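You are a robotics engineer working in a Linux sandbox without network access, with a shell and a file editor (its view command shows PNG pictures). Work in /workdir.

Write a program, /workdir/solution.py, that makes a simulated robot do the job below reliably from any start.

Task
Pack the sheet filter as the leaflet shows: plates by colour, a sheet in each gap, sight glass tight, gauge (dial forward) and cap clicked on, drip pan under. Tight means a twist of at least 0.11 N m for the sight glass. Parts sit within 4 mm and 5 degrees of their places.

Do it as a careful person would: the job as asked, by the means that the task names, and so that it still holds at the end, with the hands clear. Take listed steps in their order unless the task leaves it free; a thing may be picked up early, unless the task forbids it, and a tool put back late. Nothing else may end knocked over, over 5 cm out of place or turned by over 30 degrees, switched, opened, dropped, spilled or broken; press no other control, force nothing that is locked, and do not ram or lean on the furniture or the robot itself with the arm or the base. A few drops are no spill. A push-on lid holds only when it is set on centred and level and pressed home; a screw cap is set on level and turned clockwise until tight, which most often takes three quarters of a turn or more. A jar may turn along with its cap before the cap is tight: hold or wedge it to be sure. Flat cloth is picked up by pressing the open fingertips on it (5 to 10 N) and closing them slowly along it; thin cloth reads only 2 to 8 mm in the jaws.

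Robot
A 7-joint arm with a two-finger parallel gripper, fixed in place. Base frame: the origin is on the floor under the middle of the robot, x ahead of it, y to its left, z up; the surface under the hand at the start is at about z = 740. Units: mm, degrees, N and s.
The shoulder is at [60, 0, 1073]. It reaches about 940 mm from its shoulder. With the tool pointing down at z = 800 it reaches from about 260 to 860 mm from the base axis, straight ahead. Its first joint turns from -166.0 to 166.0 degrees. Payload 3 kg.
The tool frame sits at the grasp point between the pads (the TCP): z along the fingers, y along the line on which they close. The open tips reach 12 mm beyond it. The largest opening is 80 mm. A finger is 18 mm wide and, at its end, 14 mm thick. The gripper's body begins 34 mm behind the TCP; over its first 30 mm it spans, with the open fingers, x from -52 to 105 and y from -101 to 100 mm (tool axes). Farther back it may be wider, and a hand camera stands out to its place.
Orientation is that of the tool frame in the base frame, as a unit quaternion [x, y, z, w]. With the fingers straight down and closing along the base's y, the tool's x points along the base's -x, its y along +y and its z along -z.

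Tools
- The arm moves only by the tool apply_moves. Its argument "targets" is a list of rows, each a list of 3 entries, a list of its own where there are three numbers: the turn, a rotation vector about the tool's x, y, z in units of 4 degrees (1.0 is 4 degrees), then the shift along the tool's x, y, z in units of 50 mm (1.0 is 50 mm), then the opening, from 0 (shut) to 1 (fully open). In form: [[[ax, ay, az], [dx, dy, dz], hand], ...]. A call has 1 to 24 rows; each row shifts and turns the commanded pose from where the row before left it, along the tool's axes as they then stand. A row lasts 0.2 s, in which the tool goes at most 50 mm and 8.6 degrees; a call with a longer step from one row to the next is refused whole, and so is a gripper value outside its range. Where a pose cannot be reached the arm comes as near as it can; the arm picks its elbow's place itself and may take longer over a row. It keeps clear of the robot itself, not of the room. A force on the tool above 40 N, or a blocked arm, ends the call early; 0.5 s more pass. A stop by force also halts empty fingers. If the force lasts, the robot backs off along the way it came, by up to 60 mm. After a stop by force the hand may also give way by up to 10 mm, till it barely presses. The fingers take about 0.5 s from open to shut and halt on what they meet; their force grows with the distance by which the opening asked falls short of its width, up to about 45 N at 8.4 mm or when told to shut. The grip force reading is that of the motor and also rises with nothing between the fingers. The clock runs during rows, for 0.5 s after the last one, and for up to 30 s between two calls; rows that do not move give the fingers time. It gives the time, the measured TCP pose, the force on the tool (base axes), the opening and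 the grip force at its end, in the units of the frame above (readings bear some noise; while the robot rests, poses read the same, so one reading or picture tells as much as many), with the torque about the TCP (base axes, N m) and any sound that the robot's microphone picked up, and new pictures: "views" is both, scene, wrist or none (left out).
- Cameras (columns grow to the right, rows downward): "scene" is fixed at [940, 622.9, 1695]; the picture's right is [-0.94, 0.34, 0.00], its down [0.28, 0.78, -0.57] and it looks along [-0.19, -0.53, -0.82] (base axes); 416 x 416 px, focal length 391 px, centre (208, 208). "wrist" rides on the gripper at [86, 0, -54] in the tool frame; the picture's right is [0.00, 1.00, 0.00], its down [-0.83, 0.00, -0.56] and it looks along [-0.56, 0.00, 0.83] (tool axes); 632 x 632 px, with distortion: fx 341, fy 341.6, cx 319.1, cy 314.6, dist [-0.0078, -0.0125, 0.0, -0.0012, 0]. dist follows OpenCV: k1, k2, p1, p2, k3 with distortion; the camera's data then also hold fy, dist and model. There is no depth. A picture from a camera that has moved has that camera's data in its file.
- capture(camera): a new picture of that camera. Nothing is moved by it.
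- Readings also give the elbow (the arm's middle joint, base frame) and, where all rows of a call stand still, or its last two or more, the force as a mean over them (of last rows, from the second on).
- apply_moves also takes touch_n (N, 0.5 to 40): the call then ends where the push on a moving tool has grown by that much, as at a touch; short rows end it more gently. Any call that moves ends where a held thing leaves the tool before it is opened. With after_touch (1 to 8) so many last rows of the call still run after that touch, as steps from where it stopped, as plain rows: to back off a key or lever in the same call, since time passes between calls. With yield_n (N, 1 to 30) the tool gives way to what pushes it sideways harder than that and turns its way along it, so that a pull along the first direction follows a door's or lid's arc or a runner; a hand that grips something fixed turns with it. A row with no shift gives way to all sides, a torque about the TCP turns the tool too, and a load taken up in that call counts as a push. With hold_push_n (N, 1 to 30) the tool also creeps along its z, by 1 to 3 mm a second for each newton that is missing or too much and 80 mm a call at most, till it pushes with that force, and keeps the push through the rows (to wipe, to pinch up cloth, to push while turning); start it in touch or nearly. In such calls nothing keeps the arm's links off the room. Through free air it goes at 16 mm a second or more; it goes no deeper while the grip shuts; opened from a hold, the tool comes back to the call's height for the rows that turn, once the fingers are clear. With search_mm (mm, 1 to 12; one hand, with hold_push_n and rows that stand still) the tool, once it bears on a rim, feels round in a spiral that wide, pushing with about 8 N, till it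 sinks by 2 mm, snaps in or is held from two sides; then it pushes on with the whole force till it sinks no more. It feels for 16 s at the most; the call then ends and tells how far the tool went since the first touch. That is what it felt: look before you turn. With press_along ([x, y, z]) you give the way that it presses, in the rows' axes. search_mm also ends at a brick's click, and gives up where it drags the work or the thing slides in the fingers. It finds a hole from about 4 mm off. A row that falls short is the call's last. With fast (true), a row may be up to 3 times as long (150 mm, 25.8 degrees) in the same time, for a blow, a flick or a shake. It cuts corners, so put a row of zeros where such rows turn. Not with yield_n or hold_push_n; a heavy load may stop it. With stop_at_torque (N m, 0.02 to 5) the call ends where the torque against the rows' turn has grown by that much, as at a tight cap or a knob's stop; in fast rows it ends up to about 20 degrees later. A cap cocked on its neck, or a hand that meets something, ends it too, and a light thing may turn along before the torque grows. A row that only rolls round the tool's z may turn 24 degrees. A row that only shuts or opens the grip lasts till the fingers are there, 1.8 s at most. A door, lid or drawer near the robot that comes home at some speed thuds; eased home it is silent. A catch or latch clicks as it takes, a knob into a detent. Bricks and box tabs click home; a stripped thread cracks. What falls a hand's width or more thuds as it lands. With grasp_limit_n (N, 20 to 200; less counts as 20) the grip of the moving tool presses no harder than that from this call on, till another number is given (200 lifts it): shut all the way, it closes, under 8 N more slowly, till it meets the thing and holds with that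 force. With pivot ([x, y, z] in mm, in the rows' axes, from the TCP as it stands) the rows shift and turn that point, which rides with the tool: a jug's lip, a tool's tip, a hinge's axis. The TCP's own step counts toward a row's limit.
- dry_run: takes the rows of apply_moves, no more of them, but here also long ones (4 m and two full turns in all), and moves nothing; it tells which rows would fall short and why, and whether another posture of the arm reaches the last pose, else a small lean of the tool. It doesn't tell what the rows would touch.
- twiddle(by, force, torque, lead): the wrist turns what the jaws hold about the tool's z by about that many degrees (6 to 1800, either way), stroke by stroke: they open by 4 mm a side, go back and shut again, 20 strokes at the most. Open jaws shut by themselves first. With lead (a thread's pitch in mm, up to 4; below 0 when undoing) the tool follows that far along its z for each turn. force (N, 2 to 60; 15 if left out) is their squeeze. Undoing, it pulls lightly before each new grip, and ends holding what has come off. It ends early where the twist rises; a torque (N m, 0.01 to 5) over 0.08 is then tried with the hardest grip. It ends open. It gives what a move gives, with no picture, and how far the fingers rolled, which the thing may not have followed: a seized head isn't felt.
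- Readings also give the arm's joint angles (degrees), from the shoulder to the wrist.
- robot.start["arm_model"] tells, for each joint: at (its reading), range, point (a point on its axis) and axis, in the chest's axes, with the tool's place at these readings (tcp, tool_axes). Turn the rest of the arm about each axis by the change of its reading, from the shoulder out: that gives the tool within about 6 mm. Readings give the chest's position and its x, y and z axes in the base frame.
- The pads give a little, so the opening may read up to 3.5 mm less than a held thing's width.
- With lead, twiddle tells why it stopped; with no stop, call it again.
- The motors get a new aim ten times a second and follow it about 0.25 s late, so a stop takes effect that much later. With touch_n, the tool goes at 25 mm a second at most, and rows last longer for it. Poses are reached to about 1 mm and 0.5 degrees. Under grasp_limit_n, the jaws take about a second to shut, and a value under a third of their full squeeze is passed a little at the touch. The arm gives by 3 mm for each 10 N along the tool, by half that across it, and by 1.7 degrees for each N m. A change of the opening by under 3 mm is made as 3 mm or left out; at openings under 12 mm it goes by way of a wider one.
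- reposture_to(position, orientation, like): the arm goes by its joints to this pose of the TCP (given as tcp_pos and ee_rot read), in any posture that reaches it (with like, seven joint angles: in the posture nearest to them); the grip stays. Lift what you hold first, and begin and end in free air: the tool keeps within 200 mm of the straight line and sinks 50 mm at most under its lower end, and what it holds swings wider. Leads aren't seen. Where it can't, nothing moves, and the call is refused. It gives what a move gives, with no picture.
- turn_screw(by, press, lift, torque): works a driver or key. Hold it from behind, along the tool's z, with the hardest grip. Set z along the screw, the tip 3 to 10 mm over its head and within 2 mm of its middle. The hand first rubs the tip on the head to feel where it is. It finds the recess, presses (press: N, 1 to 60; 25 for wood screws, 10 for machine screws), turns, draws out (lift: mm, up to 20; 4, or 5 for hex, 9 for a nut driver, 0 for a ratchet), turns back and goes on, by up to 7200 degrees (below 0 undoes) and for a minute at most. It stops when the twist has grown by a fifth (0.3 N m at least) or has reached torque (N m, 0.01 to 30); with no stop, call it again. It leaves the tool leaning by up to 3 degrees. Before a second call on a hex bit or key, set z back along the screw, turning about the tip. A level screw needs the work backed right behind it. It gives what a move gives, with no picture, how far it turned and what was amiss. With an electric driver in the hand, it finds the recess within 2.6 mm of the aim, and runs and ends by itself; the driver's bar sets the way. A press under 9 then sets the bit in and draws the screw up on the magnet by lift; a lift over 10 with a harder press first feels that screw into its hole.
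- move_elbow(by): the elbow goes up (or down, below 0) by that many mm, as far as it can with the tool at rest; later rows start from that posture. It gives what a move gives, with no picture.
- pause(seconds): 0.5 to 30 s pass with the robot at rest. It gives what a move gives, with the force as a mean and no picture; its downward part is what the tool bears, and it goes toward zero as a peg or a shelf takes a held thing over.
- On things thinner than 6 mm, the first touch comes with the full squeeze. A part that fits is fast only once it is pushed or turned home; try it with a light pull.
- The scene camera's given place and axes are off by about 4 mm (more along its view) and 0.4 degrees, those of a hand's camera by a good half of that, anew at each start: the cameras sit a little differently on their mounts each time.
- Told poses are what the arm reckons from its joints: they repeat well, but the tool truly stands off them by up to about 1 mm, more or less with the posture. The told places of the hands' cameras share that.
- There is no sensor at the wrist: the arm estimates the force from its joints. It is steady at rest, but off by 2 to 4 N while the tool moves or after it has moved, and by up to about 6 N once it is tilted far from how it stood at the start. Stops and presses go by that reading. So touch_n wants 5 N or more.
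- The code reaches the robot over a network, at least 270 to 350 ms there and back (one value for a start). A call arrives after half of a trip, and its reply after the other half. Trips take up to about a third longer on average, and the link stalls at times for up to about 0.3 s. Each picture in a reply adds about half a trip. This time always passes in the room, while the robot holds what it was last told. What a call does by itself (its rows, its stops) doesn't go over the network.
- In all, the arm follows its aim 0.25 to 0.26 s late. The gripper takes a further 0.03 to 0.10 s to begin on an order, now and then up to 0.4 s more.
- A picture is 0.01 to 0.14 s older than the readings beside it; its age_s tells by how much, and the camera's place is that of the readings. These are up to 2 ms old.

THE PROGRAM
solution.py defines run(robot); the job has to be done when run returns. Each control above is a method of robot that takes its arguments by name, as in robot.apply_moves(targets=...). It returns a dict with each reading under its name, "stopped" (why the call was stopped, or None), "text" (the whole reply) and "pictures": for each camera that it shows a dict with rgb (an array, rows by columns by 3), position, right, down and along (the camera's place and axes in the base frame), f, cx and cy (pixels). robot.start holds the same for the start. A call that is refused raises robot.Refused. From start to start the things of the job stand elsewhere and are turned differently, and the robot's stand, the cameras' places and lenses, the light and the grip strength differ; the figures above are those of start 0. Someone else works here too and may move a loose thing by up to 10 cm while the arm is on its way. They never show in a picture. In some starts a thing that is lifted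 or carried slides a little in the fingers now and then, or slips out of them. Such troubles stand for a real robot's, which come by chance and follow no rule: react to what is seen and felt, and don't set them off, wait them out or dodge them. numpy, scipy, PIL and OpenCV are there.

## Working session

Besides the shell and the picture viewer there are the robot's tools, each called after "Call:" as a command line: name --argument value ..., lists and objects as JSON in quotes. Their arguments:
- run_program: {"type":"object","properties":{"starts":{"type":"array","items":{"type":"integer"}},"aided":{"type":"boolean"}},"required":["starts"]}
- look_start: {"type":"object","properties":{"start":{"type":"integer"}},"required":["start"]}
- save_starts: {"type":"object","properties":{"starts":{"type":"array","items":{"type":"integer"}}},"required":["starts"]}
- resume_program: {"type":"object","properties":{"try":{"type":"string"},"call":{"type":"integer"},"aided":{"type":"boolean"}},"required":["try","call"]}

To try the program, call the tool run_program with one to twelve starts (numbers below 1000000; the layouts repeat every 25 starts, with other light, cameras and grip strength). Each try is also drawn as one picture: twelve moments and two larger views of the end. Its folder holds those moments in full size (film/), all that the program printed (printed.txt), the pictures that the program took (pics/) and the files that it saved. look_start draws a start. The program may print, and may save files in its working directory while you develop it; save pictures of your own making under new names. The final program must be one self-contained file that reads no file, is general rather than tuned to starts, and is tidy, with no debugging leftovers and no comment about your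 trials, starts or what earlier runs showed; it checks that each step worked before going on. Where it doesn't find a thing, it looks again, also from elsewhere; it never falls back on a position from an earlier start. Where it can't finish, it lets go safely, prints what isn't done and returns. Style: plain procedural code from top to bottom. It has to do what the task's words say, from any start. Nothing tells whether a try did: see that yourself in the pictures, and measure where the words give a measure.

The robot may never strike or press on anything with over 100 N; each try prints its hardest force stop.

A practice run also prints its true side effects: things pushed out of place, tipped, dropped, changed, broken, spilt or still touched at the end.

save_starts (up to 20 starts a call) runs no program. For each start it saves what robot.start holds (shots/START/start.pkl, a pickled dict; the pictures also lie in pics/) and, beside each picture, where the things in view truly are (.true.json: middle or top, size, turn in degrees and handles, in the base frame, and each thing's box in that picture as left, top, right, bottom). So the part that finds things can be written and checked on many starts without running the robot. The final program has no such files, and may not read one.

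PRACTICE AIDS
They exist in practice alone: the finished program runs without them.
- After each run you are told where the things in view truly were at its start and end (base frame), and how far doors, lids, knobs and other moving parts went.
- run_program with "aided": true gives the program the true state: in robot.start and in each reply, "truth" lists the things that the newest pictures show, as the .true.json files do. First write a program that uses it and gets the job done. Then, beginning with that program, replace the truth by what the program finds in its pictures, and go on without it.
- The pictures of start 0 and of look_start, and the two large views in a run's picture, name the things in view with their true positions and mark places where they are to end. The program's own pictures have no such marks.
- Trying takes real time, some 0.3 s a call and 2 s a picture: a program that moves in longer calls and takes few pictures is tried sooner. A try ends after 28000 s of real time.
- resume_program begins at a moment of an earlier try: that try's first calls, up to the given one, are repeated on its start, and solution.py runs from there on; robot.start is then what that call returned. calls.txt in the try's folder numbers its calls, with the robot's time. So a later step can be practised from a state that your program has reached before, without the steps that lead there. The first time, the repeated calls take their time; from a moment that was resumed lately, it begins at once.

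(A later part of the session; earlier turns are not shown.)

```bash
cd /workdir/dev; wc -l src/*.py; cat src/a_*.py src/b_*.py src/c_*.py
```

```text
  135 src/a_geometry.py
  144 src/b_shapes.py
  132 src/c_arm.py
  134 src/d_motion.py
   69 src/e_pictures.py
   94 src/f_fitting.py
  156 src/g_search.py
  107 src/h_survey.py
  139 src/i_grips.py
  226 src/j_handling.py
  195 src/k_steps.py
   19 src/z_dev.py
 1550 total
"""Packs the sheet filter in the order of its leaflet.

Every thing has a model made of convex solids. A thing is found by its colours,
and its pose is then refined by fitting the model's edges to the hand camera's
pictures. The same models keep the arm clear of the things on the table.

Units are mm, degrees and N. A pose is a 4 x 4 matrix in the base frame. The
filter's own x runs from its inlet to its outlet, and its front faces -y.
"""
import cv2
import numpy as np
from scipy.spatial import ConvexHull
from scipy.spatial.transform import Rotation

X, Y, Z = np.eye(3)
TABLE = 740.0
COLOURS = ["green", "red", "blue", "grey", "white", "black", "yellow", "brass", "pale", "brown", "wood"]
PLATES = ["first red plate", "second red plate", "first blue plate", "second blue plate"]
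SHEETS = [f"sheet {number}" for number in range(1, 6)]
PAN_ENTRY, PAN_HOME, PUSH_GAP = -178.0, -20.5, 5.0
# Where the foot of each part belongs on the filter, in the order of the leaflet.
PLACES = {name: (x, -1.6, 40) for name, x in zip(PLATES + SHEETS, (-39, 13, -13, 39, -52, -26, 0, 26, 52))} | {
    "gauge": (-114, 0, 116.5), "sight glass": (114, -1.8, 112), "cap": (114, -1.8, 177.5), "drip pan": (0, PAN_HOME, 0)}
NUDGES = (0, 0), (1.5, 0), (-1.5, 0), (0, 1.5), (0, -1.5)


class Trouble(Exception):
    """A step that did not work."""


# ---------------------------------------------------------------- geometry

def unit(v):
    v = np.asarray(v, float)
    return v / (np.linalg.norm(v, axis=-1, keepdims=True) + 1e-12)


def turn(axis, degrees):
    return Rotation.from_rotvec(unit(axis) * degrees, degrees=True).as_matrix()


def rotation_vector(axes):
    return Rotation.from_matrix(axes).as_rotvec(degrees=True)


def pose(position=(0, 0, 0), axes=np.eye(3)):
    T = np.eye(4)
    T[:3, :3], T[:3, 3] = axes, position
    return T


def flat(x, y, z, yaw=0):
    return pose((x, y, z), turn(Z, yaw))


def inverse(T):
    return pose(-T[:3, :3].T @ T[:3, 3], T[:3, :3].T)


def carry(T, points):
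    return np.asarray(points, float) @ T[:3, :3].T + T[:3, 3]


def raised(T, height):
    return pose(height * Z) @ T


def yaw_of(T):
    return np.degrees(np.arctan2(T[1, 0], T[0, 0]))


def angle_between(a, b):
    return np.degrees(np.arccos(np.clip(unit(a) @ unit(b), -1, 1)))


def apart(A, B):
    """Distance and angle between two poses."""
    return (np.linalg.norm(A[:3, 3] - B[:3, 3]),
            np.linalg.norm(rotation_vector(A[:3, :3].T @ B[:3, :3])))


def between(A, B, share):
    swing = rotation_vector(A[:3, :3].T @ B[:3, :3])
    return pose(A[:3, 3] + share * (B[:3, 3] - A[:3, 3]),
                A[:3, :3] @ turn(swing, share * np.linalg.norm(swing)))


def box(x0, x1, y0, y1, z0, z1):
    return np.array([(x, y, z) for x in (x0, x1) for y in (y0, y1) for z in (z0, z1)], float)


def rod(radius, start, end, sides=24):
    along = unit(np.subtract(end, start))
    across = unit(np.cross(along, X if abs(along[0]) < 0.9 else Y))
    t = np.linspace(0, 2 * np.pi, sides, endpoint=False)[:, None]
    ring = radius * (np.cos(t) * across + np.sin(t) * np.cross(along, across))
    return np.vstack([ring + start, ring + end])


def post(radius, z0, z1, x=0, y=0, sides=24):
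    return rod(radius, (x, y, z0), (x, y, z1), sides)


def make_shape(solids, spacing=4.0, margin=0, fewest=1):
    """A model from (colour, corners) of convex solids: their faces, points on their edges, and coloured spots.

    With a margin, it also has spots of bare table that far round its foot."""
    dice, faces, edges, spots = np.random.default_rng(0), [], [], []
    for colour, corners in solids:
        hull = ConvexHull(corners)
        faces.append(np.unique(hull.equations.round(5), axis=0))
        for face, neighbours in enumerate(hull.neighbors):
            for i, other in enumerate(neighbours):
                n1, n2 = hull.equations[face, :3], hull.equations[other, :3]
                if other > face and n1 @ n2 < 0.9999:
                    a, b = corners[np.delete(hull.simplices[face], i)]
                    count = max(fewest, int(np.linalg.norm(b - a) / spacing))
                    for t in (np.arange(count) + 0.5) / count:
                        edges.append([a + t * (b - a), unit(b - a), n1, n2])
        triangles = corners[hull.simplices]
        area = np.linalg.norm(np.cross(*(triangles[:, 1:] - triangles[:, :1]).transpose(1, 0, 2)), axis=1)
        for face in dice.choice(len(area), int(hull.area ** 0.4) if colour else 0, p=area / area.sum()):
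            spots.append((colour, dice.dirichlet((1, 1, 1)) @ triangles[face], hull.equations[face, :3]))
    at, along, n1, n2 = dice.permutation(np.array(edges)).transpose(1, 0, 2)
    for k in np.flatnonzero(at[:, 2] < 0.1)[:len(spots) if margin else 0]:
        outward = unit((n1[k] + n2[k]) * (1, 1, 0))
        spots.append(("wood", at[k] + margin * outward, unit(outward + Z)))
    spots = [(colour, spot, normal) for colour, spot, normal in spots if spot[2] + normal[2] > 0
             and all((f[:, :3] @ (spot + 0.05 * normal) + f[:, 3]).max() > 0 for f in faces)]
    corners = np.vstack([corners for _, corners in solids])
    middle = (corners.min(0) + corners.max(0)) / 2
    return dict(solids=solids, faces=faces, at=at, along=along, n1=n1, n2=n2, corners=corners, middle=middle,
                radius=np.linalg.norm(corners - middle, axis=1).max(),
                colours=np.array([COLOURS.index(spot[0]) for spot in spots], int),
                spots=np.array([spot[1] for spot in spots]), normals=np.array([spot[2] for spot in spots]))

# ---------------------------------------------------------------- the things

def filter_solids():
    solids = []
    for s in (-1, 1):
        solids += [("green", np.vstack([box(s * 55.2, s * 79, -80, 80, 0, 141),
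                                        box(s * 58.1, s * 77.4, -77.1, 77.1, 141, 144.3)])),
                   ("green", box(s * 79, s * 101.2, -57.6, 57.6, 0, 5.6)),
                   (None, box(-55, 55, s * 63.2, s * 71.8, 100, 116)),
                   (None, box(-55, 55, s * 32, s * 38, 29, 40)),
                   (None, rod(9, (s * 79, 0, 92), (s * 128, 0, 92))),
                   (None, rod(4.5, (s * 128, 0, 92), (s * 146, 0, 92)))]
        solids += [(None, np.vstack([box(x - 8.2, x + 8.2, s * 63.2, s * 71.8, 116, 127),
                                     box(x - 6, x + 6, s * 66.3, s * 71.8, 127, 131.5)]))
                   for x in (-26, 0, 26)]
    return solids + [(None, box(-55, 55, 73.5, 77, 0, 12)),
                     (None, post(11.2, 92, 128.5, x=-114)), (None, post(6, 127.5, 128.55, x=-114)),
                     (None, post(10.2, 92, 108.6, x=114)), (None, post(6.6, 108.6, 124, x=114, y=-1.8))]


def make_grip(point, closing, lean, thickness, gap, cost=0, pointing=-Z, back=0, family=None):
    """A way to hold a thing: the tool's pose in the thing's axes, leaning about the line on which the jaws close.

    The grips of one family differ only by a turn about a round thing's axis."""
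    along = turn(closing, lean) @ pointing
    return dict(pose=pose(np.subtract(point, back * along), np.c_[np.cross(closing, along), closing, along]),
                thickness=thickness, opening=thickness + gap, cost=cost, family=family, lean=abs(lean))


def tip_depth(lean):
    """How far a leaning finger reaches below the grasp point."""
    return 12 * np.cos(np.radians(lean)) + 9 * abs(np.sin(np.radians(lean)))


def lying(middle, height, axis, degrees):
    """A rest in which a thing is turned about an axis, with its middle at a height above the table."""
    return pose(height * Z, turn(axis, degrees)) @ pose(np.negative(middle)), 360


def ways_round(step):
    return [turn(Z, degrees)[:, 0] for degrees in range(0, 360, step)]


# A model's "rests" are the ways in which it may lie, each with the range of yaws that differ. Its "play" is how
# far a fit may shift and turn it, "lift" how far it is lifted clear, and "stands" how it may be set down meanwhile.
LEVEL, LOOSE = (8, 8, 0, 0, 0, 6), (6, 6, 6, 6, 6, 12)


def plate_model(colour):
    shape = make_shape([(colour, np.vstack([box(-9.85, 9.85, -59.6, 59.6, 0, 101.2),
                                            box(-6.8, 6.8, -59.6, 59.6, 101.2, 104.3)])),
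                        (colour, box(-4.1, 4.1, -76, 76, 82, 93.6)),
                        (colour, box(-3.5, 3.5, -14.6, 14.6, 104.3, 126))])
    grips = [make_grip((0, 0, 106.3 + tip_depth(lean)), way, lean, 7, gap, cost)
             for way in (X, -X) for lean in range(-40, 41, 10) for gap, cost in ((23, 0), (5.5, 30))]
    grips += [make_grip((0, 0, 106.3 + tip_depth(lean)), way, lean, 29, 16, 60)
              for way in (Y, -Y) for lean in range(-30, 31, 10)]
    return shape | dict(rests=[(pose(10 * Z), 180)], play=LEVEL, grips=grips, lift=140, stands=[], release=5.5)


def sheet_model():
    grips = [make_grip((0, y, 106.3 + tip_depth(lean)), way, lean, 4, gap,
                       cost + (0 if y * way[0] > 0 and -30 < lean < 0 else 50))
             for y in (-28, 28) for way in (X, -X) for lean in range(-40, 41, 10) for gap, cost in ((20, 0), (9, 30))]
    return make_shape([("grey", box(-2, 2, -60, 60, 0, 120))], 6, fewest=6) | dict(
        rests=[(pose(10 * Z), 180)], play=LEVEL, grips=grips, lift=140, stands=[], release=9)


def row_model(shapes, pitch, length, height):
    """Flat things side by side in a holder, as one model."""
    places = [flat(pitch * (k - (len(shapes) - 1) / 2), 0, 10) for k in range(len(shapes))]
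    solids = [(colour, carry(T, corners)) for shape, T in zip(shapes, places) for colour, corners in shape["solids"]]
    holder = make_shape([(None, box(-length / 2, length / 2, -45, 45, 0, height))], 10) | dict(
        holder=True, pads=[(T[0, 3] + pitch / 2, y, height) for T in places[:-1] for y in (-25, 0, 25)])
    return make_shape(solids) | dict(rests=[(pose(), 360)], play=LEVEL, pitch=pitch,
                                     parts=[(holder, pose()), *zip(shapes, places)])


def gauge_model():
    shape = make_shape([("black", np.vstack([rod(radius, (0, -y, 52), (0, y, 52), 32)
                                             for radius, y in ((24.9, 9.4), (23.4, 10.9))])),
                        ("white", rod(22.7, (0, -11, 52), (0, -10, 52), 32)),
                        ("brass", post(4.4, 1, 13.4)), ("brass", post(8.8, 13.4, 20.8, sides=6)),
                        ("brass", post(4.6, 20.8, 28))], 3)
    grips = [make_grip(52 * Z, way, lean, 22, 24, back=2) for way in (Y, -Y) for lean in range(-120, 121, 15)]
    grips += [make_grip(52 * Z, side * turn(Y, roll) @ X, lean, 50, 14, 10 + 0.2 * abs(roll) + 3 * back,
                        turn(Y, roll) @ -Z, back)
              for roll in range(-52, 53, 13) for side in (-1, 1) for lean in range(-140, 141, 10) for back in (2, 7, 12)]
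    on_face, on_rim = [[lying(52 * Z, height, axis, s * degrees) for s in (1, -1)]
                       for height, axis, degrees in ((15, X, 90), (25, Y, 68))]
    return shape | dict(rests=[(pose(12 * Z), 360), *on_face, *on_rim], play=LOOSE, grips=grips, lift=45, release=14,
                        stands=[lying(52 * Z, 11, X, -90), lying(52 * Z, 11, X, 90), *on_rim],
                        pads=[(x, y, z) for y in (-11, 11) for x, z in ((0, 52), (13, 52), (-13, 52), (0, 39), (0, 65))])


def glass_model():
    shape = make_shape([("grey", post(16, 0, 13)), ("grey", post(14, 13, 56.5)),
                        ("grey", post(16, 56.5, 65.3)), ("brass", post(3.8, 65.3, 78))], 3)
    grips = [make_grip(z * Z, way, lean, 32, 20, back=4, family=(z, lean)) for way in ways_round(15)
             for z, leans in ((61, range(-120, 121, 15)), (7, (-135, -120, -105, -90, -75, 75, 90, 105, 120, 135)))
             for lean in leans]
    return shape | dict(rests=[(pose(6 * Z), 1), lying(33 * Z, 21, X, 90), lying(33 * Z, 34, X, 70)], play=LOOSE,
                        grips=grips, lift=45, release=16, stands=[(pose(), 1), lying(33 * Z, 16, X, 90)])


def cap_model():
    grips = [make_grip((2 + tip_depth(lean)) * Z, way, lean, 22, 20, 0.3 * abs(lean), family=(lean,))
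             for way in ways_round(15) for lean in range(-45, 46, 15)]
    return make_shape([("yellow", np.vstack([post(10.9, 0, 17), post(9.1, 17, 19)]))], 3) | dict(
        rests=[(pose(7 * Z), 1)], play=(6, 6, 4, 0, 0, 0), grips=grips, lift=45, release=14, stands=[(pose(), 1)])


def pan_model():
    rim = np.array([(-52, -50.5), (52, -50.5), (52, 84), (43, 93), (-43, 93), (-52, 84)])
    shape = make_shape([("grey", np.array([(x, y, z) for x, y in rim for z in (0, 18.3)])),
                        ("grey", box(-12, 12, -93, -50.5, 0, 3.3)), ("black", post(8.8, 3.3, 29.3, y=-81.2))])
    grips = [make_grip((0, -81.2, 6 + tip_depth(lean)), way, lean, 18, 18)
             for way in (X, -X) for lean in (-45, -30, -20, -10, 0, 10, 20, 30, 45)]
    grips += [make_grip((x, y, 4.5 + tip_depth(lean)), way, lean, 2, 20, 12 + 0.2 * abs(y - 10))
              for x in (-51, 51) for y in range(-35, 71, 7) for way in (X, -X)
              for lean in (-30, -15, -8, -4, 0, 4, 8, 15, 30)]
    pads = [(x, y, 3) for x in (-25, 0, 25) for y in range(-35, 71, 7)]
    pads += [(x, y, 29.3) for x in (-12, 0, 12) for y in (-92, -86, -80)]
    return shape | dict(rests=[(pose(), 360)], play=LEVEL, grips=grips, lift=45, release=14, stands=[(pose(), 360)],
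                        pads=pads)


FILTER = make_shape(filter_solids()) | dict(rests=[(pose(), 360)], play=(20, 20, 0, 0, 0, 10))
RED, BLUE, SHEET = plate_model("red"), plate_model("blue"), sheet_model()
PLATE_ROW, SHEET_ROW = row_model([RED, RED, BLUE, BLUE], 50, 200, 26), row_model([SHEET] * 5, 38, 192, 34)
GAUGE, GLASS, CAP, PAN = gauge_model(), glass_model(), cap_model(), pan_model()
PAN_PUSHES = [make_grip((x, -99 - PUSH_GAP, 16 + tip_depth(lean)), way, lean * way[0], 0, gap, 40 + abs(x))
              for x, gap in ((0, 0), (-7, 0), (7, 0), (-22, 30), (22, 30)) for way in (X, -X)
              for lean in (0, 3, 6, 9, 14, 22)]
BOARD = make_shape([("pale", box(-27.8, 27.8, -104.7, 104.7, 0, 8)), ("pale", post(13.8, 8, 23.6, y=-72.1)),
                    (None, post(5.4, 22.6, 23.65, y=-72.1))], margin=8) | dict(
    rests=[(pose(), 360)], play=LEVEL, holder=True, pads=[(x, y, 8) for x in (-14, 14) for y in range(-25, 96, 15)])
LEAFLET = make_shape([("grey", np.vstack([box(-210, 210, -96.5, -93, 0, 1), box(-210, 210, 55, 58, 263, 265)])),
                      (None, box(-210, 210, -94, 96.5, 0, 3))], 8, margin=15) | dict(
    rests=[(pose(), 360)], play=(20, 20, 0, 0, 0, 10))
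RACK = make_shape([("brown", box(x - 14, x + 14, y - 5, y + 5, 20, 110)) for x in range(-84, 85, 42) for y in (-40, 40)]
                  + [(None, box(-112, 112, -62, 62, 0, 10)), ("pale", box(-105, 105, -20, 20, 9, 10.1))], 8) | dict(
    rests=[(pose(), 180)], play=LEVEL)

# ---------------------------------------------------------------- the arm's model

def make_arm(start):
    """Joint axes of the arm, and spheres that cover its links, in the posture of the start."""
    told, chest = start["arm_model"], pose(start["chest position"], np.array(start["chest axes"]).T)
    point, axis = carry(chest, told["point"]), unit(np.array(told["axis"]) @ chest[:3, :3].T)
    spheres = [(2, point[2] - d * axis[2], 75) for d in (20, 100, 180)]
    spheres += [(3, point[3] + s * axis[3], 68) for s in (-45, 45)]
    spheres += [(4, point[4] - d * axis[4] + s * axis[5], r)
                for d, s, r in ((340, 0, 68), (275, 0, 67), (205, 12, 66), (145, 48, 57), (95, 72, 50), (45, 84, 49),
                                (0, 85, 52), (0, 40, 53), (0, -10, 53))]
    link, centre, radius = map(np.array, zip(*spheres))
    return dict(at=np.array(told["at"]), limits=np.array(told["range"]), point=point, axis=axis,
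                cross=np.cross(axis[:, None], -np.eye(3)), link=link, centre=centre, radius=radius,
                tool=chest @ pose(told["tcp"], Rotation.from_matrix(np.array(told["tool_axes"]).T).as_matrix()))


def hand_spheres(opening):
    """Rows of x, y, z and radius that cover the hand, in the tool frame."""
    rows = [(0, y, -53, 20) for y in np.linspace(-83, 83, 11)]
    rows += [(0, y, -80, 31) for y in np.linspace(-70, 70, 5)]
    rows += [(0, 0, z, 47) for z in (-135, -165, -195, -225)] + [(0, -68, -128, 28), (0, 88, -108, 14)]
    rows += [(-45, y, z, 8) for y in (-10, 10) for z in (-48, -60, -72)]
    rows += [(92, y, -62, 17) for y in (-4, 4)] + [(65, 0, -74, 10), (45, 0, -82, 10)]
    for side in (-1, 1):
        rows += [(x, side * (opening / 2 + y), z, 2) for x in (-7, 7) for y in (2, 7, 12) for z in (10, 2, -7)]
        rows += [(x, side * (opening / 2 + y), z, 6) for x in (-5, 5) for y, z in ((15, -16), (20, -27))]
    return np.array(rows, float)


def link_poses(arm, joints):
    """How each link has moved since the start, for postures of shape (n, 7)."""
    angle = np.radians(joints - arm["at"])[..., None, None]
    axes = np.eye(3) + np.sin(angle) * arm["cross"] + (1 - np.cos(angle)) * (arm["cross"] @ arm["cross"])
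    links = np.zeros(joints.shape + (4, 4))
    links[..., :3, :3], links[..., 3, 3] = axes, 1
    links[..., :3, 3] = arm["point"] - (axes @ arm["point"][..., None])[..., 0]
    for i in range(1, 7):
        links[:, i] = links[:, i - 1] @ links[:, i]
    return links


def tool_poses(arm, joints):
    return link_poses(arm, joints)[:, 6] @ arm["tool"]


def plain_postures(arm, targets):
    """Rough elbow-up postures for tool poses, from which to begin solving."""
    wrist = targets[:, :3, 3] - 200 * targets[:, :3, 2] - arm["point"][0]
    bearing = np.degrees(np.arctan2(wrist[:, 1], wrist[:, 0]))
    x, z = targets[:, :3, 0], targets[:, :3, 2]
    level = x - (z - Z) * (x[:, 2:] / (z[:, 2:] - 1.001))
    roll = bearing + 180 - np.degrees(np.arctan2(level[:, 1], level[:, 0]))
    middle = arm["limits"][6].mean()
    joints = np.tile([0.0, 15, 0, 100, 0, 65, 0], (len(targets), 1))
    joints[:, 0], joints[:, 6] = bearing, (roll - middle + 180) % 360 - 180 + middle
    return joints


def solve_joints(arm, targets, joints, rounds):
    """Postures for tool poses, with the elbow kept upright, and whether each pose is reached."""
    low, high = arm["limits"].T + [[7], [-7]]
    low[3] = 40
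    for k in range(rounds + 1):
        links = link_poses(arm, joints)
        tool = links[:, 6] @ arm["tool"]
        shift = targets[:, :3, 3] - tool[:, :3, 3]
        twist = np.cross(tool[:, :3, :3], targets[:, :3, :3], axis=1).sum(2) / 2
        if k == rounds:
            aligned = np.abs(tool - targets)[:, :3, :3].max((1, 2)) < 0.01
            return joints, aligned & (np.linalg.norm(shift, axis=1) < 1)
        axis = (links[..., :3, :3] @ arm["axis"][..., None])[..., 0]
        point = (links[..., :3, :3] @ arm["point"][..., None])[..., 0] + links[..., :3, 3]
        rates = np.concatenate([np.cross(axis, tool[:, None, :3, 3] - point) / 300, axis], 2)
        pull = np.zeros_like(joints)
        pull[:, 2] = -np.radians(joints[:, 2]) * (0.5 if k < rounds - 8 else 0)
        missing = np.hstack([shift / 300, twist])[..., None] - rates.mT @ pull[..., None]
        step = pull + (rates @ np.linalg.solve(rates.mT @ rates + 3e-4 * np.eye(6), missing))[..., 0]
        step *= np.minimum(1, 0.4 / (np.abs(step).max(1, keepdims=True) + 1e-9))
        joints = np.clip(joints + np.degrees(step), low, high)


def distance_to(things, points):
    """For each point, a lower bound of its distance from the things (exact enough up to 120 mm)."""
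    nearest = np.full(len(points), 120.0)
    for shape, T in things:
        local = carry(inverse(T), points)
        near = np.flatnonzero(np.linalg.norm(local - shape["middle"], axis=1) < shape["radius"] + 120)
        local = local[near]
        for (_, corners), faces in zip(shape["solids"], shape["faces"]):
            outside = np.maximum(np.maximum(corners.min(0) - local, local - corners.max(0)), 0)
            rough = np.linalg.norm(outside, axis=1)
            close = np.flatnonzero(rough < nearest[near])
            exact = (local[close] @ faces[:, :3].T + faces[:, 3]).max(1)
            nearest[near[close]] = np.minimum(nearest[near[close]],
                                              np.where(rough[close] > 0, np.maximum(rough[close], exact), exact))
    return nearest


def clearance(job, joints, opening, skip=(), load=None):
    """Room round the arm in each posture. The links need more of it where the wrist is nearly straight, since the
    arm may then turn them as it likes."""
    arm, hand = job["arm"], hand_spheres(opening)
    hand[:, 3] += np.where(hand[:, 3] > 6, 2, 0)
    if load is not None:
        hand = np.vstack([hand, np.c_[load, np.zeros(len(load))]])
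    links = link_poses(arm, joints)
    tool, own = links[:, 6] @ arm["tool"], links[:, arm["link"]]
    centres = np.concatenate([(own[..., :3, :3] @ arm["centre"][..., None])[..., 0] + own[..., :3, 3],
                              hand[:, :3] @ tool[:, :3, :3].mT + tool[:, None, :3, 3]], 1)
    things = [thing for name, thing in job["things"].items() if name not in skip]
    room = np.minimum(distance_to(things, centres.reshape(-1, 3)).reshape(centres.shape[:2]),
                      centres[..., 2] - job["floor"])
    doubt = 2 * np.maximum(0, 14 - np.abs(joints[:, 5:6]))
    return (room - np.c_[arm["radius"] + doubt, np.tile(hand[:, 3], (len(joints), 1))]).min(1)


def rate_paths(job, paths, opening, skip=(), need=1.0, load=None):
    """The cost of following each list of tool poses up to each of its poses; infinite where it can't be done."""
    arm, paths = job["arm"], np.asarray(paths)
    cost, alive, joints = np.full(paths.shape[:2], np.inf), np.arange(len(paths)), plain_postures(arm, paths[:, 0])
    for k in range(paths.shape[1]):
        joints, reached = solve_joints(arm, paths[alive, k], joints, 14 if k else 30)
        alive, joints = alive[reached], joints[reached]
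        room = clearance(job, joints, opening, skip, load) - need
        alive, joints, room = alive[room > 0], joints[room > 0], room[room > 0]
        to_limit = np.minimum(joints - arm["limits"][:, 0], arm["limits"][:, 1] - joints).min(1)
        strain = (np.maximum(0, 25 - to_limit) * 2 + np.maximum(0, 60 - joints[:, 3]) * 1.5
                  + np.maximum(0, 20 - np.abs(joints[:, 5])) * 3 + np.abs(joints[:, 4]) * 0.1)
        cost[alive, k] = strain + 40 / (1 + room / 3)
    return np.maximum.accumulate(cost, 1)
```

```bash
cd /workdir/dev; cat src/d_*.py src/e_*.py src/i_*.py
```

```text
# ---------------------------------------------------------------- moving

def tool_pose(job):
    return pose(job["reply"]["tcp_pos"], Rotation.from_quat(job["reply"]["ee_rot"]).as_matrix())


def width(job):
    return job["reply"]["grip_width"]


def send(job, rows, **options):
    job["reply"] = job["robot"].apply_moves(targets=rows, **options)
    if job["reply"]["stopped"]:
        job["aim"] = tool_pose(job)
        if any(word in job["reply"]["stopped"] for word in ("blocked", "limit")):
            raise Trouble(f"the arm ran into something ({job['reply']['stopped']})")
    return job["reply"]["stopped"]


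def rest_rows(job, count):
    return [[[0, 0, 0], [0, 0, 0], job["hand"]]] * count


def line_rows(job, start, goal, step, swing=8.0):
    """Rows along the straight line between two tool poses."""
    distance, angle = apart(start, goal)
    count = int(max(distance / step, angle / swing)) + 1
    stops = [between(start, goal, k / count) for k in range(count + 1)]
    moves = [inverse(a) @ b for a, b in zip(stops, stops[1:])]
    return [[(rotation_vector(m[:3, :3]) / 4).tolist(), (m[:3, 3] / 50).tolist(), job["hand"]] for m in moves]


def slide(job, goal, step=30.0, **options):
    """Moves the tool along a straight line. Gives the reason if it was stopped."""
    rows, job["aim"] = line_rows(job, job["aim"], goal, step), goal
    for k in range(0, len(rows), 24):
        stopped = send(job, rows[k:k + 24], **options)
        if stopped:
            return stopped
    return None


def set_opening(job, opening, **options):
    job["hand"] = float(np.clip(opening / 80, 0, 1))
    send(job, rest_rows(job, 2), **options)


def has_hold(job, thickness):
    return max(0.8, thickness - 4.5) < width(job) < thickness + 3


def feel_to(job, goal, force=8):
    """Moves straight to a pose unless something is in the way. Gives the distance that is left.

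    The force reading drifts, so a touch counts only if it comes again at the same place."""
    start, last = job["aim"], np.inf
    for _ in range(8):
        if not slide(job, goal, 10, touch_n=force):
            return 0.0
        left = apart(tool_pose(job), goal)[0]
        if left < 2.5 or abs(left - last) < 2 or job["held"] and not has_hold(job, job["held"]["thickness"]):
            break
        last = left
        slide(job, between(goal, start, min(1, (left + 4) / apart(start, goal)[0])))
    return left


def carried_points(job):
    """Points on the held thing, in the tool frame."""
    if not job["held"]:
        return None
    shape = job["held"]["shape"]
    return carry(job["held"]["pose"], np.vstack([shape["corners"][::1 + len(shape["corners"]) // 40], shape["at"][:50]]))


def spare_room(job, route):
    """By how much each place of a route is wider than wanted; less is wanted near the route's ends."""
    joints = np.vstack([np.linspace(a, b, int(np.abs(b - a).max() / 1.5) + 3) for a, b in zip(route, route[1:])])
    room = clearance(job, joints, width(job), load=carried_points(job))
    gone = np.r_[0, np.linalg.norm(np.diff(tool_poses(job["arm"], joints)[:, :3, 3], axis=0), axis=1).cumsum()]
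    return room - np.minimum(22, np.minimum(room[0] + 0.2 * gone, room[-1] + 0.2 * (gone[-1] - gone)))


def plan_route(job, goal):
    """Postures by way of which the arm gets to a posture: straight, swung up from the shoulder, or by a detour."""
    start, up, dice = np.array(job["reply"]["joint angles"]), -np.eye(7)[1], np.random.default_rng(0)
    routes = [[start, goal]]
    for lift in (5, 10, 17, 26, 38):
        routes += [[start, (start + goal) / 2 + lift * up, goal], [start, goal + lift * up, goal],
                   [start, start + lift * up, goal], [start, start + lift * up, goal + lift * up, goal]]
    detour = start + np.outer((0, 0.02, 0.1, 0.9, 0.98, 1), goal - start) + np.outer((0, 1, 8, 8, 1, 0), up)
    low, high = job["arm"]["limits"].T
    least, spare = np.inf, None
    for attempt in range(600):
        route = np.array(routes[attempt] if attempt < len(routes) else detour)
        if attempt >= len(routes):
            route[dice.integers(1, 5)] += dice.uniform(0.2, 1.5) * dice.normal(size=7) * (5, 4, 0, 7, 3, 6, 6)
        if not ((low < route) & (route < high)).all():
            continue
        room = spare_room(job, route)
        if room.min() > -3:
            return list(route[1:])
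        if attempt >= len(routes) and np.square(np.minimum(room, 0)).sum() < least:
            detour, least, spare = route, np.square(np.minimum(room, 0)).sum(), room.min()
    if spare is None or spare < -9:
        raise Trouble("there is no free way for the arm")
    return list(detour[1:])


def swing_to(job, joints, goal=None, splits=3):
    """One move by the joints; made in halves if the robot refuses it whole."""
    goal = tool_poses(job["arm"], joints[None])[0] if goal is None else goal
    try:
        job["reply"] = job["robot"].reposture_to(position=goal[:3, 3].tolist(), like=joints.tolist(),
                                                 orientation=Rotation.from_matrix(goal[:3, :3]).as_quat().tolist())
    except job["robot"].Refused as refusal:
        if splits == 0:
            raise Trouble(f"the arm can't get there ({refusal})")
        swing_to(job, (joints + job["reply"]["joint angles"]) / 2, splits=splits - 1)
        return swing_to(job, joints, goal, splits - 1)
    job["aim"] = tool_pose(job) if job["reply"]["stopped"] else goal
    if job["reply"]["stopped"]:
        raise Trouble(f"the arm was stopped on its way ({job['reply']['stopped']})")


def travel(job, goal):
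    """Brings the tool to a pose, clear of all that is known to be on the table."""
    joints, reached = solve_joints(job["arm"], goal[None], plain_postures(job["arm"], goal[None]), 30)
    if not reached[0]:
        raise Trouble("a pose is out of reach")
    route = plan_route(job, joints[0])
    for stop in route:
        swing_to(job, stop, goal if stop is route[-1] else None)

# ---------------------------------------------------------------- pictures

def make_view(picture, correction=np.eye(4)):
    axes = np.array([picture["right"], picture["down"], picture["along"]], float).T
    told = pose(picture["position"], Rotation.from_matrix(axes).as_matrix())
    image = cv2.GaussianBlur(picture["rgb"].astype(np.float32), (0, 0), 0.7)
    image *= 190 / np.percentile(image.max(2), 85)
    return dict(told=told, eye=told @ correction, image=image, size=len(image), blind=[],
                focal=np.array([picture["f"], picture.get("fy", picture["f"])]),
                centre=np.array([picture["cx"], picture["cy"]]) - 0.5, distortion=picture.get("dist", [0] * 5))


def finger_shape(opening):
    solids = [box(-22, 22, -104, 104, -110, -32)]
    for s in (-1, 1):
        inner = s * opening / 2
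        solids += [box(-10.5, 10.5, inner - s, inner + s * 15.5, -11, 13.5),
                   np.vstack([box(-10.5, 10.5, inner + s * 5, inner + s * 17, -9, -8),
                              box(-13, 13, inner + s * 12, inner + s * 28, -26, -25)]),
                   box(-13, 13, inner + s * 6, inner + s * 28, -40, -23)]
    return make_shape([(None, corners) for corners in solids], 100)


def take_picture(job):
    reply = job["robot"].capture(camera="wrist")
    view = make_view(reply["pictures"]["wrist"], job["correction"])
    view["tool"] = view["told"] @ inverse(job["mount"])
    view["blind"] = [(finger_shape(width(job)), view["tool"])]
    return view


def project(view, points):
    points, eye = np.asarray(points), view["eye"]
    x, y, depth = eye[:3, :3].T @ (points.reshape(-1, 3) - eye[:3, 3]).T
    x, y = np.clip(np.array([x, y]) / np.maximum(depth, 1), -1.6, 1.6)
    k1, k2, p1, p2, k3 = view["distortion"]
    r = x * x + y * y
    scale = 1 + r * (k1 + r * (k2 + r * k3)) + 2 * (p1 * y + p2 * x)
    pixels = np.array([x * scale + p2 * r, y * scale + p1 * r]).T * view["focal"] + view["centre"]
    return pixels.reshape(points.shape[:-1] + (2,))


def look_at(job, target, distances, bearing=0, pitch=65, name=None):
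    """Takes a picture of a point from the best pose near the wanted distance, bearing and pitch.

    The bearing is that of the camera's gaze, counted from the direction in which the arm reaches. Given the name
    of a thing, poses from which other things hide it are avoided."""
    target = np.asarray(target, float)
    outward = np.degrees(np.arctan2(*(target - job["arm"]["point"][0])[1::-1]))
    poses, penalty = [], []
    for rank, distance in enumerate(distances):
        for aside in (0, -20, 20, -45, 45, -75, 75):
            for steeper in (0, -12, 12, -24, -36):
                gaze = turn(Z, outward + bearing + aside) @ turn(Y, pitch + steeper)
                axes = gaze @ np.array([Y, Z, X]).T @ turn(X, -9)
                poses.append([pose(target - distance * gaze[:, 0], axes) @ inverse(job["mount"])])
                penalty.append(12 * rank + 0.4 * abs(aside) + 0.7 * abs(steeper))
    cost = rate_paths(job, poses, width(job), need=20)[:, 0] + penalty
    if np.isinf(cost.min()):
        raise Trouble("there is no pose to look from")
    for k in np.flatnonzero(np.isfinite(cost)) if name else ():
        shape, T = job["things"][name]
        marks, eye = carry(T, shape["at"][:60]), (poses[k][0] @ job["mount"])[:3, 3]
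        seen = ~np.any([hidden(other, place, marks, eye) for other, place in others_than(job, name)], 0)
        cost[k] -= 40 * np.log(seen.mean() + 0.02)
    travel(job, poses[cost.argmin()][0])
    return take_picture(job)



# ---------------------------------------------------------------- choosing grips

def drawn_back(tools, distance=50):
    return tools @ pose(-distance * Z)


def rate_grips(job, name, T, grips, placing=False, need=1.0):
    """For each family of grips that the arm can make on a thing at a pose: the least cost, and the grip."""
    shape, best = job["things"][name][0], {}
    if not grips:
        return best
    tools = T @ np.array([grip["pose"] for grip in grips])
    tilt = np.degrees(np.arccos(np.clip(-tools[:, 2, 2], -1, 1)))
    openings = np.array([grip["thickness"] + shape["release"] if placing else grip["opening"] for grip in grips])
    paths = np.stack([tools, drawn_back(tools, 25), drawn_back(tools), raised(tools, shape["lift"])], 1)
    for opening in np.unique(openings[tilt < 70]):
        some = np.flatnonzero((openings == opening) & (tilt < 70))
        for k, cost in zip(some, rate_paths(job, paths[some], opening, (name,), need)[:, -1]):
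            family, cost = grips[k]["family"] or id(grips[k]), cost + 0.6 * tilt[k] + grips[k]["cost"] / 2
            if cost < best.get(family, (np.inf,))[0]:
                best[family] = cost, grips[k]
    return best


def link(taking, placing):
    """The cheapest way to take a thing and place it without changing the hold: cost, first grip and second grip."""
    return min(((taking[family][0] + placing[family][0], taking[family][1], placing[family][1])
                for family in taking if family in placing), key=lambda way: way[0], default=(np.inf, None, None))


def free_stands(job, name):
    """Poses in which a thing can be set down on bare table between the other things, within easy reach."""
    shape, others = job["things"][name][0], others_than(job, name)
    known = [carry(T, other["corners"] * (other is not LEAFLET))[:, :2] for other, T in others]
    hull = ConvexHull(np.vstack(known + [on_filter(job, 0, PAN_ENTRY - 60, 0)[:2, 3]])).equations
    spots = carry(on_filter(job, 0, 0, 0), np.mgrid[-500:500:15, -400:400:15, 5:6].reshape(3, -1).T)
    spots = spots[(spots[:, :2] @ hull[:, :2].T + hull[:, 2] < -20).all(1)]
    room = np.minimum(distance_to(others, spots), distance_to(others, spots + 80 * Z))
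    reach = np.linalg.norm((spots - job["arm"]["point"][0])[:, :2], axis=1)
    chosen = []
    for k in np.argsort(0.15 * np.abs(reach - 560) - room):
        if room[k] > shape["radius"] and len(chosen) < 6 and all(np.linalg.norm(spots[k] - c) > 90 for c in chosen):
            chosen.append(spots[k])
    return [flat(*spot[:2], TABLE, yaw) @ pose(-carry(rest, shape["middle"]) * (1, 1, 0)) @ rest
            for spot in chosen for rest, span in shape["stands"] for yaw in range(0, span, 45)]


def square_up(job, name):
    """Rids a thing's pose of what no picture can tell: a lying glass's roll, and any sinking into the table."""
    shape, T = job["things"][name]
    if shape is GLASS and angle_between(T[:3, 2], Z) > 20:
        level = unit(np.cross(Z, T[:3, 2]))
        T = pose(T[:3, 3], np.c_[level, np.cross(T[:3, 2], level), T[:3, 2]])
    job["things"][name] = shape, raised(T, max(0, TABLE - carry(T, shape["corners"])[:, 2].min()))


def plan_move(job, name, goal, most_lean=180):
    """The next move of a thing towards its goal: its cost, the grips to take and to place it, and where it is placed.

    Where one hold won't do, the thing is first set down on the table, twice at the most."""
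    square_up(job, name)
    shape, T = job["things"][name]
    here = rate_grips(job, name, T, shape["grips"])
    there = rate_grips(job, name, goal, [grip for grip in shape["grips"] if grip["lean"] <= most_lean], True)
    ways = [(*link(here, there), goal)]
    for stops in (1, 2):
        if min(way[0] for way in ways) < 150 * stops or not (here and there):
            break
        grips = [grip for grip in shape["grips"] if stops == 2 or grip["family"] or id(grip) in here.keys() | there]
        stands = free_stands(job, name)
        rated = [rate_grips(job, name, stand, grips, need=2) for stand in stands]
        last = [link(some, there)[0] for some in rated]
        for stand, some, finish in zip(stands, rated, last):
            cost, take, place = link(here, some)
            if take and stops == 2:
                finish = min(link(some, other)[0] + rest + 40 for other, rest in zip(rated, last))
            ways.append((cost + finish + 40, take, place, stand))
    log(job, f"plan {name}: direct {ways[0][0]:.0f} best {min(w[0] for w in ways):.0f} of {len(ways)} here {len(here)} there {len(there)}")
    return min(ways, key=lambda way: way[0])


def ease_of(job, name, wanted):
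    """How many ways there are to take a thing. The wanted ones count most, and those that lack some room a little."""
    shape, T = job["things"][name]
    return sum(weight * (20 if family in wanted else 1) for need, weight in ((2, 1), (-8, 0.2), (-25, 0.04))
               for family in rate_grips(job, name, T, shape["grips"], need=need))


def on_top_of(job, base):
    """The names of a thing and of those that lie or stand on it."""
    shape, T = job["things"][base]
    return [base] + [name for name in job["things"] if name != base and "holder" in shape
                     and (np.abs(carry(inverse(T), middle_of(job, name))) < shape["corners"].max(0))[:2].all()]


def shifted(job, names, shift):
    """The job as it would be with some things shifted."""
    return job | dict(things={name: (shape, pose(shift * (name in names)) @ T)
                              for name, (shape, T) in job["things"].items()})


def gap_round(job, names):
    points = np.vstack([carry(T, shape["at"]) for shape, T in map(job["things"].get, names)])
    return distance_to(others_than(job, *names), points).min()


def pad_grips(job, name):
    """Ways to press the nearly shut fingers on a thing from above."""
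    shape, T = job["things"][name]
    pads = [pad for pad in carry(T, np.reshape(shape.get("pads", []), (-1, 3)))
            if shape is not GAUGE or pad[2] > carry(T, 52 * Z)[2] + 10]
    grips = [make_grip(pad + tip_depth(lean) * Z, turn(Z, yaw_of(T)) @ way, lean, 0, 6, 70 + 0.6 * lean)
             for pad in pads for way in ways_round(15) for lean in (0, 4, 8, 15, 30, 45)]
    return [grip | dict(pose=inverse(T) @ grip["pose"]) for grip in grips]


def plan_drags(job, base):
    """The ways in which a thing can be drawn along the table, each as a grip and a shift.

    A holder stays within 40 mm of where it was found."""
    names, grips, ways = on_top_of(job, base), pad_grips(job, base), []
    if not grips:
        return ways
    shape, T = job["things"][base]
    home = job["homes"].setdefault(base, T) if "holder" in shape else T
    tools, gap = T @ np.array([grip["pose"] for grip in grips]), min(4, gap_round(job, names) - 1)
    first = rate_paths(job, np.stack([drawn_back(tools), tools], 1), 6, (base,))[:, -1] + [g["cost"] for g in grips]
    some = np.flatnonzero(np.isfinite(first))
    for way in ways_round(30) if len(some) else ():
        shift = (home - T)[:3, 3] * (1, 1, 0) + 40 * way
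        if all(gap_round(shifted(job, names, share * shift), names) > gap for share in (0.3, 0.6, 1)):
            ends = pose(shift) @ tools[some]
            paths = np.stack([pose(shift / 2) @ tools[some], ends, drawn_back(ends)], 1)
            cost = first[some] + rate_paths(job, paths, 6, names)[:, -1]
            if np.isfinite(cost.min()):
                ways.append((grips[some[cost.argmin()]], shift))
    return ways
```

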